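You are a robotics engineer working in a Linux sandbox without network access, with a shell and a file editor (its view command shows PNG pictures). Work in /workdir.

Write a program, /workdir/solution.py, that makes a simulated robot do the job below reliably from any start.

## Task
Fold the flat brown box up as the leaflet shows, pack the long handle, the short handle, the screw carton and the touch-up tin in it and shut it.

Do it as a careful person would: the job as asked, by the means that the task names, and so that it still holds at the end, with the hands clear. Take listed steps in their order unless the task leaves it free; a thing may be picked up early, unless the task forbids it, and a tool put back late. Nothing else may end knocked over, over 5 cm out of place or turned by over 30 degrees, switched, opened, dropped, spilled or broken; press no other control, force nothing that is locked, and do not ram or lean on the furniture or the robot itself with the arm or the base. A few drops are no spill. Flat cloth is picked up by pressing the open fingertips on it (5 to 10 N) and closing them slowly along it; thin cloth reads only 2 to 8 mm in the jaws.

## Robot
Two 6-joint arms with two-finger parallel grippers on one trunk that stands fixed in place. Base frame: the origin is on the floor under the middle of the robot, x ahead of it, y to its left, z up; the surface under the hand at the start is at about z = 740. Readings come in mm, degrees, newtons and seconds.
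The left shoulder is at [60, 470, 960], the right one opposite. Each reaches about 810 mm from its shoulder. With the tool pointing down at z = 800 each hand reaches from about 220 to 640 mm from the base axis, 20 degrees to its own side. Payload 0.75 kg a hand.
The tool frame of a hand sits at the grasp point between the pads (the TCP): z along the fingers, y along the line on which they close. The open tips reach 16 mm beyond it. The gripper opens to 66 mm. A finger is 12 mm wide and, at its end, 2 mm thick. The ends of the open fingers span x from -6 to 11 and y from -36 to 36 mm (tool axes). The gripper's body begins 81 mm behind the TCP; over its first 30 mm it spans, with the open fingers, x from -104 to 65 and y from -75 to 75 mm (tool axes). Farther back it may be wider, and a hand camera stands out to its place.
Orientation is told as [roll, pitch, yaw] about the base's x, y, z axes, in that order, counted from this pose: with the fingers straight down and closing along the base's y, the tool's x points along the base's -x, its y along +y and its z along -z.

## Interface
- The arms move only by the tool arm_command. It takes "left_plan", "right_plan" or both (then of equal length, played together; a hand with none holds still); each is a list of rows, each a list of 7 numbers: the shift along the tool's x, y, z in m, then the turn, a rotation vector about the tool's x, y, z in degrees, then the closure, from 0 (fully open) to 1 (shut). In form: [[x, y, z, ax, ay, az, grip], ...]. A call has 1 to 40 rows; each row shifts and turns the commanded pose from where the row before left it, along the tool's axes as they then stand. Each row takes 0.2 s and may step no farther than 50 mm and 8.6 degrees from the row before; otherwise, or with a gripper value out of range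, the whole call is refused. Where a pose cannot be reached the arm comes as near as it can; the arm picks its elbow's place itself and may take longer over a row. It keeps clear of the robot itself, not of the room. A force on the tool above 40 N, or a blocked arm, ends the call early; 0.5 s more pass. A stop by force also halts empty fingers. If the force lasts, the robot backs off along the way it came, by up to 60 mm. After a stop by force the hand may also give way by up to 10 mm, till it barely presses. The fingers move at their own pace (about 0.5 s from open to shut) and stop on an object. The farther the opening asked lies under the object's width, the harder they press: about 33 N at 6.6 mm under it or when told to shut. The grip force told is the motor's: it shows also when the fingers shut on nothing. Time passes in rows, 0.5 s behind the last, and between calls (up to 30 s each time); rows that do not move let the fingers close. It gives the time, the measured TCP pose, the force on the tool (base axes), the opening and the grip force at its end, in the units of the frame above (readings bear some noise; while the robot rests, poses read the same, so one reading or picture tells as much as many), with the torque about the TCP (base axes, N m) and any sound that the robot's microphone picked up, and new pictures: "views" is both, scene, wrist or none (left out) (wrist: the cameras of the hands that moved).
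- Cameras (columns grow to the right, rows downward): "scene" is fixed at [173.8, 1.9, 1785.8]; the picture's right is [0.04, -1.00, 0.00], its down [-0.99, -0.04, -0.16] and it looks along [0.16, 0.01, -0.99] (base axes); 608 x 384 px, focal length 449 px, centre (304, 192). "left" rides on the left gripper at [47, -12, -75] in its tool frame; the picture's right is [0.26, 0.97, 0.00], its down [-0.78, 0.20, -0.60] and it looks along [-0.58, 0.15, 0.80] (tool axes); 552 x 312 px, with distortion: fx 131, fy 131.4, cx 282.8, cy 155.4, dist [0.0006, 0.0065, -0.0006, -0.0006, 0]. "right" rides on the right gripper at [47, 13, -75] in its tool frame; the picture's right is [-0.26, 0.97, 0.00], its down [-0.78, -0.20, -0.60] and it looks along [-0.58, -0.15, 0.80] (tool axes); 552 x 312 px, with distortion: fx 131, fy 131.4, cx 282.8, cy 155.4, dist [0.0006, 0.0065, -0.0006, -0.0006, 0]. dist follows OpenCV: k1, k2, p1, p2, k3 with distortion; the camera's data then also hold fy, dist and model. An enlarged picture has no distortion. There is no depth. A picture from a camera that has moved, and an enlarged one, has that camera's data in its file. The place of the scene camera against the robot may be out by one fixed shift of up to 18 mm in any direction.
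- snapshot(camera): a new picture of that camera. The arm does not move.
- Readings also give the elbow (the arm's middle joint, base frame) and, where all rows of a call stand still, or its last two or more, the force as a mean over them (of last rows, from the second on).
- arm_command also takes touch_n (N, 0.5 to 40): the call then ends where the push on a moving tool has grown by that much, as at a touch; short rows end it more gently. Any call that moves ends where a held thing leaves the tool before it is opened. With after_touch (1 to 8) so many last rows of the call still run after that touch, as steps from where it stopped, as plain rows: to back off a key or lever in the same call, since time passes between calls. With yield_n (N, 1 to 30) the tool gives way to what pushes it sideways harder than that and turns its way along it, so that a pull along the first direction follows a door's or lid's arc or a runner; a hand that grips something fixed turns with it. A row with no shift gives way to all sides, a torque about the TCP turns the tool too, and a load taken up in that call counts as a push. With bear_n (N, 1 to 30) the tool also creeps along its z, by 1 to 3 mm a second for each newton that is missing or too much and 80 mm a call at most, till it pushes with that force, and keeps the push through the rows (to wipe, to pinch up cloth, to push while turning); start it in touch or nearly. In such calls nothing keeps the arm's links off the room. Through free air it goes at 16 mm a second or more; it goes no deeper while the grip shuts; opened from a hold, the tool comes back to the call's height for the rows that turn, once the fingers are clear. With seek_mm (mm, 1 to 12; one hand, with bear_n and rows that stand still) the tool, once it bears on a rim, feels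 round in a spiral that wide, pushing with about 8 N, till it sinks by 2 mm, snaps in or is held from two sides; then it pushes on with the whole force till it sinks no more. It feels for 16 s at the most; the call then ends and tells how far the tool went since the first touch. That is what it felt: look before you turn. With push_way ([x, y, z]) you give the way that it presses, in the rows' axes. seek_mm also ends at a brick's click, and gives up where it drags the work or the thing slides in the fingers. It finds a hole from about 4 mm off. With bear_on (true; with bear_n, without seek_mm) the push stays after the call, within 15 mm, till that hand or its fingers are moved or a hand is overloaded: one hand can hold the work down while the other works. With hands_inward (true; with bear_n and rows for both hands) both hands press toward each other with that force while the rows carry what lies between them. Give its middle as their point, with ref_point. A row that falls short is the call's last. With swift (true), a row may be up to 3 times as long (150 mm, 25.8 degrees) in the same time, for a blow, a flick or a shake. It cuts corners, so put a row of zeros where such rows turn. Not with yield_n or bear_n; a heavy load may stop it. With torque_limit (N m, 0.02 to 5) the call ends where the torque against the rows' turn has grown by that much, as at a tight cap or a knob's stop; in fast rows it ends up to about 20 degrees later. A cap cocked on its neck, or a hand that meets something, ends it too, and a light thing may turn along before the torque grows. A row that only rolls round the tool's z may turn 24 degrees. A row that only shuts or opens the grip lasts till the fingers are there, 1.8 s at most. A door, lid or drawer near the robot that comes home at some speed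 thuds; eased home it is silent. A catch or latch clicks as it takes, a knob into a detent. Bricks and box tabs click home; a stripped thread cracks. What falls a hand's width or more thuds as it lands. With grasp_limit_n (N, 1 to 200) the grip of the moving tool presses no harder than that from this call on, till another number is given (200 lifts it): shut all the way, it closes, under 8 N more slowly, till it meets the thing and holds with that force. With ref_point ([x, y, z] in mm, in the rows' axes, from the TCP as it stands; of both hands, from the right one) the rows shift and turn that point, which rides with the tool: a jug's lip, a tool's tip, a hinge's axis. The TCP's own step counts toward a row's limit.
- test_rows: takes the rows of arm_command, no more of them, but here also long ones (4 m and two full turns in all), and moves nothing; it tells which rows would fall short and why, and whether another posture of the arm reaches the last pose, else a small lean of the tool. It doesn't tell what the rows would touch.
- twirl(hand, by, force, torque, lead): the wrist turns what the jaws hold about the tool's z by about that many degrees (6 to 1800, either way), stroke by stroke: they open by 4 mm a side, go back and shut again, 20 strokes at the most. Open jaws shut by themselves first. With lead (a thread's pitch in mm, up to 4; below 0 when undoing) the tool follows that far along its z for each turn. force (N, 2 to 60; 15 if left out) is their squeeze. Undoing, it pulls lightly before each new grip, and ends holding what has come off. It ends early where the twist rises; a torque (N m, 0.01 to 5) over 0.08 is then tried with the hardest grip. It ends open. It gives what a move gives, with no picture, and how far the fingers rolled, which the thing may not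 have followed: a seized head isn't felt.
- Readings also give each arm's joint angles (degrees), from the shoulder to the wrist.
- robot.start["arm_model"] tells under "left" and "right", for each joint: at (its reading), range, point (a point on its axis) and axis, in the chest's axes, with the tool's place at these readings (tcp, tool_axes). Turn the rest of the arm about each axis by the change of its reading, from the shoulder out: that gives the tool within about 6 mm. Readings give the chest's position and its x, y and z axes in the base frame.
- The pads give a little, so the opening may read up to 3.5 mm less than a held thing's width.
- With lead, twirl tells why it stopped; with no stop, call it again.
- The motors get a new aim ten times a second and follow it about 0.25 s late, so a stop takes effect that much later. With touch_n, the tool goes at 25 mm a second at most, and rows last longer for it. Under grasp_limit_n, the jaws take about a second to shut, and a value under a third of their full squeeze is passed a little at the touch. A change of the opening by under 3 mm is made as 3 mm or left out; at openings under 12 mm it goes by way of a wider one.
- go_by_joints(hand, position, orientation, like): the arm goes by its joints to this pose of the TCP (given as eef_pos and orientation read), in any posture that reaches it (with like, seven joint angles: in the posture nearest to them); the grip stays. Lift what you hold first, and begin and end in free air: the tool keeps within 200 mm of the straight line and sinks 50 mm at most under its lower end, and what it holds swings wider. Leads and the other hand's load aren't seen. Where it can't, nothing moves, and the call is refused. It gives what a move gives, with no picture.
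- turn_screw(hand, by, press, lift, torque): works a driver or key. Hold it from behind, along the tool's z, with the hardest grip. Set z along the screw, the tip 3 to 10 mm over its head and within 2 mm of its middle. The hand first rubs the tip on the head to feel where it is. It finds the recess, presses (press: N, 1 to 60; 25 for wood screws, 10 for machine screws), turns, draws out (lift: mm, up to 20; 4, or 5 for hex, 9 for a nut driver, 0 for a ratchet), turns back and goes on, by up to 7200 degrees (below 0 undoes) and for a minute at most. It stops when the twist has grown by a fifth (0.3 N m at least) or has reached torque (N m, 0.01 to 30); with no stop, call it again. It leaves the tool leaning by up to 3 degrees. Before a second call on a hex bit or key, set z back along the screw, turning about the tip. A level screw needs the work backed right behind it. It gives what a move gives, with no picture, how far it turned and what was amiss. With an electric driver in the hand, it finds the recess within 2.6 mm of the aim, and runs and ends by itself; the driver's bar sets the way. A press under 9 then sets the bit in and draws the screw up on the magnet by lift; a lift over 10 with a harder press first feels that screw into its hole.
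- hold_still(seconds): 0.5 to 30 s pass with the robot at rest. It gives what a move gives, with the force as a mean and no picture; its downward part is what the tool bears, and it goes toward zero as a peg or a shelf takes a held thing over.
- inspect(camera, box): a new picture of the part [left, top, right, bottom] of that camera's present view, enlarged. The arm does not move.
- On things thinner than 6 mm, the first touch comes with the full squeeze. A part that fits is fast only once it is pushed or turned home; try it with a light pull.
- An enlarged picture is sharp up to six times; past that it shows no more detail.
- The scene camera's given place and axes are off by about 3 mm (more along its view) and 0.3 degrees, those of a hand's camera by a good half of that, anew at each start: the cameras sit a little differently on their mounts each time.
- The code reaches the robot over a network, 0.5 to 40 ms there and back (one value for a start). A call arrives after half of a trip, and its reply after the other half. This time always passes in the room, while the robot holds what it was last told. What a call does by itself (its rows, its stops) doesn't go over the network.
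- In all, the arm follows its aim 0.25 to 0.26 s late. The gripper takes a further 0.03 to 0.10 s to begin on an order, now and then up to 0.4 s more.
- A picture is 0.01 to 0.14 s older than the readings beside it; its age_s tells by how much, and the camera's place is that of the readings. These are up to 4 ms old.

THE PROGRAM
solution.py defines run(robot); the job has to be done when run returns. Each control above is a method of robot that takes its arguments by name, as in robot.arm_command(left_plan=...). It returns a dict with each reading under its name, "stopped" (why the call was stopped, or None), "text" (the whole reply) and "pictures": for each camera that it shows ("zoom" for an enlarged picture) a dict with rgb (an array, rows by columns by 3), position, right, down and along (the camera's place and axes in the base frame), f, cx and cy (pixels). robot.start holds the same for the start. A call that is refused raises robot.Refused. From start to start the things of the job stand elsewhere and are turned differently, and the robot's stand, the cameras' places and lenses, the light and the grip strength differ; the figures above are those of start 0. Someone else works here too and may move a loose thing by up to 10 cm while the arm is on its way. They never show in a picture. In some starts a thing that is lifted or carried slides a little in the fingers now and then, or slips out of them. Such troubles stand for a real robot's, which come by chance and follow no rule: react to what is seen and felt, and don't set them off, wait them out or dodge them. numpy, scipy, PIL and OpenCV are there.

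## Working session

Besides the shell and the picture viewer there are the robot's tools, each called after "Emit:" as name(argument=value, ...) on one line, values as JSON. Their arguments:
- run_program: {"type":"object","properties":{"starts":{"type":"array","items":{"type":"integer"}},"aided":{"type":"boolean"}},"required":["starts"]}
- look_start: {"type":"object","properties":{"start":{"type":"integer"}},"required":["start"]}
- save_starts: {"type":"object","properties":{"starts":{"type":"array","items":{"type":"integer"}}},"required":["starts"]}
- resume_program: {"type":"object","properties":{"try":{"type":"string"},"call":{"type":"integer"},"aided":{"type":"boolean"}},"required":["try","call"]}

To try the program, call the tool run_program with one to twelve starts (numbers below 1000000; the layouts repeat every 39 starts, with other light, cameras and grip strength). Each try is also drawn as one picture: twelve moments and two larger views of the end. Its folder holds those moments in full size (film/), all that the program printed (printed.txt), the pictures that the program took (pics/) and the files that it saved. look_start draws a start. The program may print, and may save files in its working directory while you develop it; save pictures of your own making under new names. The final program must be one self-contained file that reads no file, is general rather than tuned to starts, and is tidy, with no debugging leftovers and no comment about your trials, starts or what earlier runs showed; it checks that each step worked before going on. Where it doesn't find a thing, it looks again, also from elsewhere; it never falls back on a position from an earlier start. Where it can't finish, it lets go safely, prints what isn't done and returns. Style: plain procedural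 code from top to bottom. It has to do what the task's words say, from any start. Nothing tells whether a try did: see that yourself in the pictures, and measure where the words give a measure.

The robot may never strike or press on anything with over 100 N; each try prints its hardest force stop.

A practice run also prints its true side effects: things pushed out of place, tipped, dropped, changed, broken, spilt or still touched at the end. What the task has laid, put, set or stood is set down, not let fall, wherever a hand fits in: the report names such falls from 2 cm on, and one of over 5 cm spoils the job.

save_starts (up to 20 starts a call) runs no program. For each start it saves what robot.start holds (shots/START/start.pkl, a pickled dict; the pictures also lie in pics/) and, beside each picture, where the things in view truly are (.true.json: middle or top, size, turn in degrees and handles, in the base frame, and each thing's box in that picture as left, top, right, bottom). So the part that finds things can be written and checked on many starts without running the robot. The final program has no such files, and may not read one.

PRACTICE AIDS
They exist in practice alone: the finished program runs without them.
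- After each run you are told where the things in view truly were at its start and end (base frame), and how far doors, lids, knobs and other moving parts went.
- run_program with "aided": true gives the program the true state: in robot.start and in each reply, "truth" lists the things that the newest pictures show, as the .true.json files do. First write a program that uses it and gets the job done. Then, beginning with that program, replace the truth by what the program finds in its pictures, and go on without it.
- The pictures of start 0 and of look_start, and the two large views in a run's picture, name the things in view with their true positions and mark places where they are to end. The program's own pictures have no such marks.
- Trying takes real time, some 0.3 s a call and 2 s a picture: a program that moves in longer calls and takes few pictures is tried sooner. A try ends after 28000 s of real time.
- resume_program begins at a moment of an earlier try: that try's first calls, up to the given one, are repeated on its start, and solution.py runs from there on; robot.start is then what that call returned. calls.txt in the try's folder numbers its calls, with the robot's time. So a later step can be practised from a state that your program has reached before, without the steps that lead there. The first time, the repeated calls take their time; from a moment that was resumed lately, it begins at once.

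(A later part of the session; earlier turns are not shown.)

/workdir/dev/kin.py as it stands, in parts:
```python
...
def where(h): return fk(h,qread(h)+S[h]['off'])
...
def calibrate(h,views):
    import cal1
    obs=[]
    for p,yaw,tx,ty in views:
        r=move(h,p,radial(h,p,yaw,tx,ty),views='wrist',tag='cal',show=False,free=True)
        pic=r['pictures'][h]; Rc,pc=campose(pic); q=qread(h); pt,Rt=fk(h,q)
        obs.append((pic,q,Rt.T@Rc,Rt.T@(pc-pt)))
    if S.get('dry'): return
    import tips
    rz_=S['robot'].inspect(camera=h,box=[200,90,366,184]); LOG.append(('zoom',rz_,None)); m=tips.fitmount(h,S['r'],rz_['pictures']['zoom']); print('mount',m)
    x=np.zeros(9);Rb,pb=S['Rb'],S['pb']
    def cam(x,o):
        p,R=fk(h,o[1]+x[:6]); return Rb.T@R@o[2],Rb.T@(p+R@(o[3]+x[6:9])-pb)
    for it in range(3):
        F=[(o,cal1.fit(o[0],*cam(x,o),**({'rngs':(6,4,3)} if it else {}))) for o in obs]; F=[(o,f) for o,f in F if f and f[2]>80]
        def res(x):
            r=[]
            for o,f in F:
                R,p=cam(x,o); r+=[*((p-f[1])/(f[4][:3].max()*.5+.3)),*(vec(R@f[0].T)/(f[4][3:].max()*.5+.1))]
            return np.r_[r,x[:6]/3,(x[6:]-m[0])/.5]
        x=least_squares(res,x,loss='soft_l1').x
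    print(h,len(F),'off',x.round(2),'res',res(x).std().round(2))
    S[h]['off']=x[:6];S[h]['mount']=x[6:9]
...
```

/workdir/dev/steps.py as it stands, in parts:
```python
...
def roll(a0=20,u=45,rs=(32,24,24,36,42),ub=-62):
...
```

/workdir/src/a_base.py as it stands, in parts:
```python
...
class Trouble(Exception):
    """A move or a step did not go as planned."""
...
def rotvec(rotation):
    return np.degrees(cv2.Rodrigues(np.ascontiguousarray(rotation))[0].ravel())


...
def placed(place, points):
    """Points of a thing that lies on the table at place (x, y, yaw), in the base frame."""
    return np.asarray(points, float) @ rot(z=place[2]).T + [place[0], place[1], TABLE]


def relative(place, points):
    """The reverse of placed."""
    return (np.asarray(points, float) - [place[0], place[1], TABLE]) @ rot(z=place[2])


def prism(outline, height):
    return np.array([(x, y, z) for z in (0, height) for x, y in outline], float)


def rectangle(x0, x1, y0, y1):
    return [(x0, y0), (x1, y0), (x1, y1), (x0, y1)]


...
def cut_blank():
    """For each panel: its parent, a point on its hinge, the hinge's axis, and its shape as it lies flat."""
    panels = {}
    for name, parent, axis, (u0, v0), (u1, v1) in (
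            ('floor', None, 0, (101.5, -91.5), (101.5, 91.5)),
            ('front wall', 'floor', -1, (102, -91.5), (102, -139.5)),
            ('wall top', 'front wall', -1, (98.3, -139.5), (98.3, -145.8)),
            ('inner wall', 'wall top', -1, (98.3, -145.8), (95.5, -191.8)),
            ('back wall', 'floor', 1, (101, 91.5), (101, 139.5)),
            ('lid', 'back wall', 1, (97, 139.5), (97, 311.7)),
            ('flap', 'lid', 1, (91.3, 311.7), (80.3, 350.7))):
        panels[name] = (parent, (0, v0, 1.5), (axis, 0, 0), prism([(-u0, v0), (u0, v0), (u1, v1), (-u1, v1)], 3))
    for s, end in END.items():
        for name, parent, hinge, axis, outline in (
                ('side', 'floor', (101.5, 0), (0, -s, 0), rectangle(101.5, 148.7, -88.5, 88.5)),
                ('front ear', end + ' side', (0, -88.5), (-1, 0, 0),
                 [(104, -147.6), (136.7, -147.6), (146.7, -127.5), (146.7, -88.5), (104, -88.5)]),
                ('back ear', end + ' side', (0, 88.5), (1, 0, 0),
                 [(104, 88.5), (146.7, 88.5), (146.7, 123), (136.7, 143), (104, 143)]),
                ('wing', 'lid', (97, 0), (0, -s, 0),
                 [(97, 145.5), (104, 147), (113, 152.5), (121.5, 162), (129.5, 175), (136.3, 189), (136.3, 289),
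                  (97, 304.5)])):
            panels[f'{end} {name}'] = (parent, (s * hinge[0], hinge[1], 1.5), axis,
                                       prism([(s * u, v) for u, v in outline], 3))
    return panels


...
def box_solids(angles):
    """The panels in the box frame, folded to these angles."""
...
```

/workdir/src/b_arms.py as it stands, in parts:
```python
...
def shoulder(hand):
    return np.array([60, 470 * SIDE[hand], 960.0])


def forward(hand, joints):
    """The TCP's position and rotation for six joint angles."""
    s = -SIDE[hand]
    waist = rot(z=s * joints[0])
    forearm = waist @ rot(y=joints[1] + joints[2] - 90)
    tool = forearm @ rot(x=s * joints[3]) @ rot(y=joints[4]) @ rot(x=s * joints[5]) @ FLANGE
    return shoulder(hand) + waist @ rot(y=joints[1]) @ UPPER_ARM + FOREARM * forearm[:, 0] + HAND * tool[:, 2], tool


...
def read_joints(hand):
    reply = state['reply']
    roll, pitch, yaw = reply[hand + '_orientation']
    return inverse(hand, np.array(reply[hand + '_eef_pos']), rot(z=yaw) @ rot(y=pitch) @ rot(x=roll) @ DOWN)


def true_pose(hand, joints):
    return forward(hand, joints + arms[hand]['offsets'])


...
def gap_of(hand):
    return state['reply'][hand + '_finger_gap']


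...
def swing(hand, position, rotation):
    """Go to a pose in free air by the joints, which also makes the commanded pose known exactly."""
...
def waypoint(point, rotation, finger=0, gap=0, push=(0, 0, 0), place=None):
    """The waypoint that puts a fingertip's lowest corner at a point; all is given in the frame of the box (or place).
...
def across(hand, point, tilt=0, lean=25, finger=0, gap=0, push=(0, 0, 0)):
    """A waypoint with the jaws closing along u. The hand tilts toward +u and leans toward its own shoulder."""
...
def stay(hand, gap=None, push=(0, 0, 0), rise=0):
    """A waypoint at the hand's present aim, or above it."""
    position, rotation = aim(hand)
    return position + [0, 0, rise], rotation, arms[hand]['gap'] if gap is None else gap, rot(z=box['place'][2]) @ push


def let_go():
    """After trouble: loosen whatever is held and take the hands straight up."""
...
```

```bash
cd /workdir/src; cat > c_see.py <<'E'
# ---------------------------------------------------------------- pictures as maps of the table

CORNER = np.array([100, -540])      # maps have 1 mm cells, with x along the columns and y along the rows
GRID = np.dstack([*np.meshgrid(np.arange(100, 800), np.arange(-540, 720)), np.full((1260, 700), TABLE)])


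def project(picture, rotation, eye, points):
    """Pixels and depths of points, for a camera with these axes at eye."""
    seen = (points - eye) @ rotation
    depth = seen[..., 2]
    a, b = seen[..., 0] / np.maximum(depth, 1), seen[..., 1] / np.maximum(depth, 1)
    if picture.get('dist') is not None:
        k1, k2, p1, p2, k3 = picture['dist']
        square = a * a + b * b
        swell = 1 + square * (k1 + square * (k2 + square * k3))
        a, b = (a * swell + 2 * p1 * a * b + p2 * (square + 2 * a * a),
                b * swell + p1 * (square + 2 * b * b) + 2 * p2 * a * b)
    column, row = a * picture['f'] + picture['cx'], b * picture.get('fy', picture['f']) + picture['cy']
    return np.stack([column, row], -1), depth


def told_pose(picture):
    return rot(*rotvec(np.array([picture[axis] for axis in ('right', 'down', 'along')]).T)), np.array(picture['position'])


def camera_pose(camera):
    """The axes and the position of a camera as it stands now."""
    if camera == 'scene':
        return state['scene']
    position, rotation = true_pose(camera, read_joints(camera))
    return rotation @ arms[camera]['camera axes'], position + rotation @ arms[camera]['camera']


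def close_up(camera, points, pose=None):
    """An enlarged picture of the part of a camera's view that holds these points."""
    lens = state['robot'].start['pictures'][camera]
    height, width = lens['rgb'].shape[:2]
    pixels = project(lens, *(pose or camera_pose(camera)), points)[0]
    low = np.clip(pixels.min(0), 0, [width - 60, height - 40])
    high = np.clip(pixels.max(0), low + [60, 40], [width, height])
    return state['robot'].inspect(camera=camera, box=[int(x) for x in (*low, *high)])['pictures']['zoom']


def warmth_and_light(rgb):
    """Warmth is about 0.25 for card and brass, 0.08 for white, grey and black, and 0 for the blue table."""
    light = rgb.sum(-1)
    warmth = (rgb[..., 0] - rgb[..., 2]) / (light + 15)
    bluish = (warmth < 0) & (light > 120)
    return warmth - (np.median(warmth[bluish]) if bluish.mean() > .02 else -.06), light


def disc(size):
    return cv2.getStructuringElement(cv2.MORPH_ELLIPSE, (size, size))


def grown(mask, by):
    return cv2.distanceTransform((~mask).astype(np.uint8), cv2.DIST_L2, 3) <= by


def shrunk(mask, by):
    return ~grown(~mask, by)


def map_of(picture, rotation, eye):
    """A picture laid onto the table, as evidence for card, for pale things and for any thing (+) or bare table (-)."""
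    pixels, depth = project(picture, rotation, eye, GRID)
    pixels = np.where(depth[..., None] > 20, np.clip(pixels - .5, -9, 9999), -9).astype(np.float32)
    rgb = cv2.GaussianBlur(picture['rgb'].astype(np.float32), (0, 0), .8)
    warmth, light = warmth_and_light(cv2.remap(rgb, pixels, None, cv2.INTER_LINEAR))
    distance = np.linalg.norm(GRID - eye, axis=2)
    weight = np.clip(picture['f'] * (eye[2] - TABLE) / distance ** 2, 0, 1) * np.clip((light - 60) / 50, 0, 1)
    blue = (warmth < .04) & (light > 90)
    share = cv2.blur(blue.astype(np.float32), (91, 91))
    usual = (cv2.blur(light * blue, (91, 91)) + .02 * np.median(light[blue] if blue.any() else 250)) / (share + .02)
    pale = np.clip((light / usual - 1.35) / .2, -1, 1)
    grey = grown(shrunk(~blue & (warmth < .16), 2.5), 4)
    card = np.clip((warmth - .13) / .07, -1, 1) * ~grey
    white = shrunk(grown(shrunk((pale > 0) & (warmth < .16), 1), 8), 7)
    thing = np.where(white, 1, np.maximum(card, pale * (pale > 0) - (pale <= 0)))
    maps = dict(card=card, thing=thing, pale=np.where(white, 1, -abs(card)))
    return dict({key: (value * weight).astype(np.float32) for key, value in maps.items()},
                eye=eye, blue=blue & ~white, white=white)


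def view(camera, points):
    """Take a close-up of these points and lay it onto the table."""
    return map_of(close_up(camera, points), *camera_pose(camera))


def silhouette(solids, eye, border=0):
    """What these solids hide of the table from eye, as a mask and the window of the map that it belongs to."""
    outlines = []
    for solid in solids:
        stretch = (eye[2] - TABLE) / np.maximum(eye[2] - solid[:, 2:], 40)
        outlines.append(eye[:2] + (solid[:, :2] - eye[:2]) * stretch - CORNER)
    corners, size = np.vstack(outlines), np.array(GRID.shape[1::-1])
    low = np.clip(corners.min(0) - border - 1, 0, size - 1).astype(int)
    high = np.clip(corners.max(0) + border + 2, low + 1, size).astype(int)
    mask = np.zeros((high - low)[::-1], np.uint8)
    for outline in outlines:
        cv2.fillConvexPoly(mask, cv2.convexHull(((outline - low) * 16).astype(np.int32)), 1, shift=4)
    return mask, np.s_[low[1]:high[1], low[0]:high[0]]


def footprint(solids, margin, eye=(0, 0, 1e6)):
    """The silhouette of these solids with a margin round it, as a mask of the whole map."""
    mask, window = silhouette(solids, np.array(eye), margin)
    whole = np.zeros(GRID.shape[:2], bool)
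    whole[window] = grown(mask > 0, margin)
    return whole


def covered(solids, views, key):
    """All the evidence that the solids' silhouettes cover."""
    total = 0
    for seen in views:
        mask, window = silhouette(solids, seen['eye'])
        total += cv2.mean(seen[key][window], mask)[0] * cv2.countNonZero(mask)
    return total


def agreement(solids, views, key):
    """From 1 for an outline that lies on the edges in the views, down to 0 for one that is not seen there."""
    support = seen_at_all = length = 0
    for seen in views:
        mask, window = silhouette(solids, seen['eye'], 9)
        inside = mask > 0
        for sign, band in ((1, shrunk(inside, 1.5) & ~shrunk(inside, 7)), (-1, grown(inside, 8) & ~grown(inside, 2.5))):
            support += sign * seen[key][window][band].sum()
            seen_at_all += abs(seen[key][window][band]).sum()
            length += band.sum() / len(views)
    return support / max(seen_at_all, .1 * length, 1)


def climb(score, values, steps, halvings=4):
    """Improve the values one at a time, in ever finer steps."""
    values, steps = np.array(values, float), np.array(steps, float)
    best = score(values)
    for _ in range(halvings + 1):
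        for _ in range(8):
            before = best
            for step in np.diag(steps):
                for sign in (1, -1):
                    while (trial := score(values + sign * step)) > best:
                        best, values = trial, values + sign * step
            if best == before:
                break
        steps /= 2
    return values


def merged(views, key, height):
    """The views' evidence as one map, for things at this height over the table."""
    total, weight = np.zeros(GRID.shape[:2], np.float32), 1e-6
    for seen in views:
        scale = 1 - height / (seen['eye'][2] - TABLE)
        shift = (seen['eye'][:2] - CORNER) * (1 - scale)
        layer = cv2.warpAffine(seen[key], np.array([[scale, 0, shift[0]], [0, scale, shift[1]]]), GRID.shape[1::-1])
        total, weight = total + layer, weight + abs(layer)
    return total / np.maximum(weight, .1)


def search(solids, inner, outer, allowed, yaws, cell):
    """The allowed place where the solids' footprint best covers one map and stands out from another; and how well."""
    inner, outer, allowed = (cv2.resize(layer.astype(np.float32), None, fx=1 / cell, fy=1 / cell,
                                        interpolation=cv2.INTER_AREA) for layer in (inner, outer, allowed))
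    reach = int((np.linalg.norm(np.vstack(solids)[:, :2], axis=1).max() + 16) / cell)
    best, place = -9, None
    for yaw in yaws:
        stamp = np.zeros((2 * reach + 1,) * 2, np.uint8)
        for solid in solids:
            outline = (solid @ rot(z=yaw).T)[:, :2] / cell + reach
            cv2.fillConvexPoly(stamp, cv2.convexHull((outline * 16).astype(np.int32)), 1, shift=4)
        ring = grown(stamp > 0, 14 / cell) & ~grown(stamp > 0, 5 / cell)
        score = (cv2.filter2D(inner, -1, stamp / stamp.sum(), borderType=cv2.BORDER_CONSTANT)
                 - cv2.filter2D(outer, -1, ring / ring.sum(), borderType=cv2.BORDER_CONSTANT)) / 2
        _, top, _, spot = cv2.minMaxLoc(np.where(allowed > .5, score, -2))
        if top > best:
            best, place = top, np.array([*(CORNER + (np.array(spot) + .5) * cell - .5), yaw])
    return place, best


# ---------------------------------------------------------------- finding the box

def box_at(place, angles):
    return [placed(place, solid) for solid in box_solids(angles)]


def fit_box(views, place, free=(), changed=()):
    """The box's place and angles that best explain the views. Free panels may be a little off, changed ones anywhere."""
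    believed = np.array([box['angles'][name] for name in free])

    def score(values):
        doubt = np.minimum(((values[3:] - believed) / 10) ** 2, 9).sum() + np.maximum(-values[3:], 0).sum()
        angles = dict(box['angles'], **dict(zip(free, values[3:])))
        return covered(box_at(values[:3], angles), views, 'card') - 12 * doubt

    values = np.r_[climb(lambda moved: score(np.r_[moved, believed]), place, [4, 4, 1], 1), believed]
    for name in changed:
        unit = np.eye(len(values))[3 + free.index(name)]
        values = max([values] + [values + unit * (angle - values @ unit) for angle in range(0, 150, 6)], key=score)
    values = climb(score, values, [2, 2, .6] + [6] * len(free), 3)
    angles = dict(box['angles'], **dict(zip(free, values[3:])))
    return values[:3], angles, agreement(box_at(values[:3], angles), views, 'card')


def search_box(views, allowed):
    card = merged(views, 'card', 0)
    return search(box_solids(box['angles']), card, card, allowed, range(-180, 180, 3), 4)[0]


def table_corners(x0, x1, y0, y1):
    return placed((0, 0, 0), prism(rectangle(x0, x1, y0, y1), 30))


def find_blank():
    """Find the flat box anywhere on the table, with more cameras from more sides if need be."""
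    views = []
    for y, lean in ((None, 0), (330, 10), (150, 25)):
        if y is not None:
            go(left=[waypoint([380, y, 300], rot(x=-lean) @ rot(z=-90) @ DOWN, gap=66, place=(0, 0, 0))])
            views.append(view('left', table_corners(110, 680, -220, 700)))
        views.append(view('scene', table_corners(110, 680, -220, 700)))
        place, _, sure = fit_box(views, search_box(views, GRID[..., 0] < 620))
        if sure > .6:
            box['place'] = place
            return
    raise Trouble('the flat box was not found')


def stand_back(farther=0):
    """Take both hands to where their cameras look down at the box from its two ends."""
    goals = {'left': across('left', [0, 230 + farther, 220], 0, 30, gap=66),
             'right': across('right', [0, -170 - farther, 220], 0, 36, gap=66)}
    try:
        go(*[[goal] for goal in goals.values()], turn=8)
    except Trouble:
        let_go()
        state['adrift'] = True
    if state['adrift']:
        for hand, goal in goals.items():
            swing(hand, *goal[:2])
        go(*[[goal] for goal in goals.values()])
        state['adrift'] = False


def look_at_box(*changed):
    """Measure where the box is and how its panels stand; changed names the panels that were just worked on."""
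    free = [name for name in PANELS if name in changed or box['angles'][name] > 3]
    for farther, margin in ((0, 45), (70, 150), (140, 150)):
        stand_back(farther)
        corners = np.vstack(box_at(box['place'], box['angles']))
        around = np.vstack([corners + [dx, dy, 0] for dx in (-margin, margin) for dy in (-margin, margin)])
        views = [view(camera, around) for camera in ('scene', 'left', 'right')]
        place = box['place']
        if farther:
            place = search_box(views, np.linalg.norm(GRID[..., :2] - place[:2], axis=2) < 160)
        place, angles, sure = fit_box(views, place, free, changed)
        if sure > .75:
            box.update(place=place, angles=angles, views=views)
            return
    raise Trouble('the box was not found again')


# ---------------------------------------------------------------- calibrating hands and cameras on the flat box

def blank_marks():
    """Points on the flat box's outer edge with their outward normals, and on its dark slits with their normals."""
    flat = footprint(box_at((450, 0, 0), dict.fromkeys(PANELS, 0)), 0)
    edge = []
    for name, (*_, shape) in PANELS.items():
        outline = shape[len(shape) // 2:]
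        for start, end in zip(outline, np.roll(outline, -1, 0)):
            length = np.linalg.norm(end - start)
            normal = np.cross(end - start, [0, 0, 1]) / length
            normal *= np.sign(normal @ (start - outline.mean(0)))
            for point in np.linspace(start, end, 2 * max(1, int(length / 4)) + 1)[1::2]:
                column, row = np.round((point + 5 * normal)[:2] + [450, 0] - CORNER).astype(int)
                if not flat[row, column] and not (name == 'inner wall' and 35 < abs(point[0]) < 76):
                    edge.append((point, normal))
    slits = [((s * u, -84.75, 2.2), (0, 1, 0)) for s in END for u in range(40, 72, 3)]
    slits += [((s * 102.5, v, 2.5), (1, 0, 0)) for s in END for v in range(96, 136, 4)]
    return np.array(edge), np.array(slits)


EDGE, SLITS = blank_marks()


def profiles(picture, rotation, eye, marks, layers, reach):
    """For the marks in view: which they are, their pixels, their normals there and the layers sampled along these."""
    points, normals = marks[:, 0], marks[:, 1]
    pixels, depth = project(picture, rotation, eye, points)
    tangent = project(picture, rotation, eye, points + (marks[:, 2] if marks.shape[1] > 2 else np.cross(normals, [0, 0, 1])))[0] - pixels
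    normal = tangent[:, ::-1] * [1, -1] / (np.linalg.norm(tangent, axis=1, keepdims=True) + 1e-9)
    normal *= np.sign(((project(picture, rotation, eye, points + normals)[0] - pixels) * normal).sum(1, keepdims=True))
    shown = (depth > 20) & (pixels > 4).all(1) & (pixels < np.array(layers[0].shape[::-1]) - 4).all(1)
    spots = pixels[shown, None] + np.arange(-reach, reach + .1, .5)[:, None] * normal[shown, None] - .5
    samples = [map_coordinates(layer, [spots[..., 1], spots[..., 0]], order=1, mode='nearest') for layer in layers]
    return points[shown], pixels[shown], normal[shown], *samples


def peaks(response, least):
    """For each row of half-pixel samples: how far its peak lies from the middle, and whether it is a clear one."""
    rows, top = np.arange(len(response)), response.argmax(1)
    inner = np.clip(top, 1, response.shape[1] - 2)
    before, at, after = (response[rows, inner + k] for k in (-1, 0, 1))
    offset = (inner - (response.shape[1] - 1) / 2) / 2 + (before - after) / np.minimum(before - 2 * at + after, -1e-6) / 4
    return offset[:, None], (at > least) & (top == inner)


def locate_camera(picture, rotation, eye, reaches):
    """Refine a camera's pose in the box frame on the flat box's edges. Gives the pose and its spread, or None."""
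    layers = warmth_and_light(cv2.GaussianBlur(picture['rgb'].astype(np.float32), (0, 0), .7))
    for reach in reaches:
        marks = EDGE.copy()
        marks[((eye - EDGE[:, 0]) * EDGE[:, 1]).sum(1) > 0, 0, 2] = .5      # an edge that faces the camera ends at its foot
        points, pixels, normals, warmth, light = profiles(picture, rotation, eye, marks, layers, reach + 3)
        plausible = (warmth[:, :-12] > .17) & (warmth[:, 12:] < .07) & (light[:, 12:] > 100)
        offset, clear = peaks((warmth[:, 4:-8] - warmth[:, 8:-4]) * plausible, .05)
        found = [(points[clear], (pixels + offset * normals)[clear], normals[clear])]
        if reach <= 6:
            points, pixels, normals, warmth, light = profiles(picture, rotation, eye, SLITS, layers, 8)
            beside = np.minimum(light[:, :1], light[:, -1:])
            dark = np.maximum(.85 * beside - light, 0)
            clear = (warmth[:, 0] > .17) & (warmth[:, -1] > .17) & (dark > .15 * beside).any(1)
            offset = dark @ np.arange(-8, 8.1, .5)[:, None] / (dark.sum(1, keepdims=True) + 1e-6)
            found.append((points[clear], (pixels + offset * normals)[clear], normals[clear]))
        points, targets, normals = (np.vstack(column) for column in zip(*found))
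        if len(points) < 15:
            return None

        def misfit(change):
            pixels = project(picture, rot(*change[3:]) @ rotation, eye + change[:3], points)[0]
            return np.r_[((pixels - targets) * normals).sum(1), change[:3] / 20, change[3:] / 5]

        fit = least_squares(misfit, np.zeros(6), loss='cauchy', f_scale=max(.5, reach / 6), max_nfev=15)
        rotation, eye = rot(*fit.x[3:]) @ rotation, eye + fit.x[:3]
    if (abs(fit.fun) < 1).sum() < 70:
        return None
    return rotation, eye, np.sqrt(np.diag(np.linalg.inv(fit.jac.T @ fit.jac)))


def locate_mount(hand):
    """Find where a hand's camera truly sits from the edges of the open fingertips in its picture."""
    arm, marks = arms[hand], []
    for s in (-1, 1):
        y = s * gap_of(hand) / 2
        for start, direction, normal, spots in (((-2, y, 16), (1, 0, 0), (0, 0, 1), np.linspace(1.5, 8.2, 8)),
                                                ((-2, y, 16), (-.141, 0, -1), (-1, -s, 0), np.linspace(3, 30, 14)),
                                                ((7.7, y + s * 3.16, 16), (.205, s * .431, -1), (1, s, 0),
                                                 np.linspace(3, 30, 14))):
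            marks += [(start + spot * np.array(direction), normal, direction) for spot in spots]
    marks, axes, told = np.array(marks), arm['camera axes'], arm['camera']
    picture = close_up(hand, np.array([(x, y, 16) for x in (-22, 42) for y in (-55, 55)]), (axes, told))
    light = cv2.GaussianBlur(picture['rgb'].max(2).astype(np.float32), (0, 0), 1)
    for reach in (20, 10, 5, 3):
        points, pixels, normals, samples = profiles(picture, axes, arm['camera'], marks, [light], reach + 2)
        offset, clear = peaks(samples[:, 4:] - samples[:, :-4], 10)

        def misfit(eye):
            off = project(picture, axes, eye, points)[0] - pixels - offset * normals
            return np.r_[(off * normals).sum(1)[clear], (eye - told) / 10]

        arm['camera'] = least_squares(misfit, arm['camera'], loss='cauchy', f_scale=reach / 5).x
    arm['mount'] = arm['camera']


def photograph_blank(hand, middle, higher):
    """Pictures of the flat box from many postures of the wrist, each with the joints' readings."""
    s, shots = SIDE[hand], []
    for dx, dy, z, yaw, outward, sideways in ((0, 60, 130, 45, 10, 0), (20, 0, 90, -10, 25, 10), (0, 30, 90, 90, 20, 25),
                                              (30, 40, 80, 140, 25, 20), (-30, 20, 100, 100, 20, -25),
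                                              (-20, -30, 70, 60, 33, 0), (-30, 80, 140, 0, -5, 5)):
        position = np.array([middle[0] + dx, middle[1] + s * dy, TABLE + z + higher])
        bearing = np.degrees(np.arctan2(*(position - shoulder(hand))[1::-1]))
        rotation = rot(z=bearing) @ rot(s * sideways, -outward) @ rot(z=-s * yaw - bearing) @ DOWN
        go(**{hand: [(position, rotation, 66, np.zeros(3))] * 2}, turn=8, views='wrist')
        shots.append((hand, read_joints(hand), state['reply']['pictures'][hand]))
        if 'mount' not in arms[hand] and len(shots) == 6:
            locate_mount(hand)
    go(**{hand: [stay(hand, rise=60), across(hand, relative(box['place'], [330, s * 380, 970]), 0, 0, gap=66)]}, turn=8)
    return shots


def calibrate(higher=0):
    """Find the joints' offsets, the cameras' true poses and the flat box's place, so that all pictures agree."""
    go(**{hand: [across(hand, relative(box['place'], [330, s * 380, 970]), 0, 0, gap=66)] for hand, s in SIDE.items()})
    x, y = np.clip(box['place'][0], 340, 420), box['place'][1]
    shots = photograph_blank('left', (x, max(y, 10)), higher) + photograph_blank('right', (x - 20, np.clip(y - 70, -60, 30)), higher)
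    start = np.r_[box['place'], *[np.r_[arms[hand]['offsets'], arms[hand]['camera']] for hand in SIDE]]
    prior = np.r_[box['place'], *[np.r_[np.zeros(6), arms[hand]['mount']] for hand in SIDE]]
    spread = np.array([20, 20, 3] + ([1.5, 1.5, 1.5, 3, 3, 3] + [.5] * 3) * 2)

    def camera_in_box(values, hand, joints):
        own = values[3:12] if hand == 'left' else values[12:]
        position, rotation = forward(hand, joints + own[:6])
        return (rot(z=-values[2]) @ rotation @ arms[hand]['camera axes'],
                relative(values[:3], position + rotation @ own[6:]))

    def misfit(values):
        terms = [(values - prior) / spread]
        for hand, joints, (rotation, eye, loose) in located:
            axes, position = camera_in_box(values, hand, joints)
            terms += [(position - eye) / (.3 + loose[:3].max() / 2), rotvec(axes @ rotation.T) / (.1 + loose[3:].max() / 2)]
        return np.concatenate(terms)

    for reaches in ((28, 18, 10, 6, 4, 3), (12, 6, 4, 3), (6, 4, 3)):
        located = [(hand, joints, locate_camera(picture, *camera_in_box(start, hand, joints), reaches))
                   for hand, joints, picture in shots]
        located = [shot for shot in located if shot[2]]
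        fit = least_squares(misfit, start, loss='cauchy', f_scale=1.5)
        start = fit.x
    good = [hand for (hand, *_), off in zip(located, fit.fun[21:].reshape(-1, 6)) if abs(off).max() < 4]
    if min(good.count(hand) for hand in SIDE) < 3:
        return False
    box['place'] = fit.x[:3]
    for hand, own in zip(SIDE, fit.x[3:].reshape(2, 9)):
        arms[hand].update(offsets=own[:6], camera=own[6:])
    rotation, eye = told_pose(state['robot'].start['pictures']['scene'])
    seen = [map_of(close_up('scene', placed(box['place'], prism(rectangle(-190, 190, -230, 390), 0))), rotation, eye)]
    flat = box_at(box['place'], box['angles'])
    shift = climb(lambda off: covered([solid + [*off, 0] for solid in flat], seen, 'card'), [0, 0], [8, 8], 5)
    state['scene'] = rotation, eye - [*shift, 0]
    return True


E
```

```text
(no output)
```

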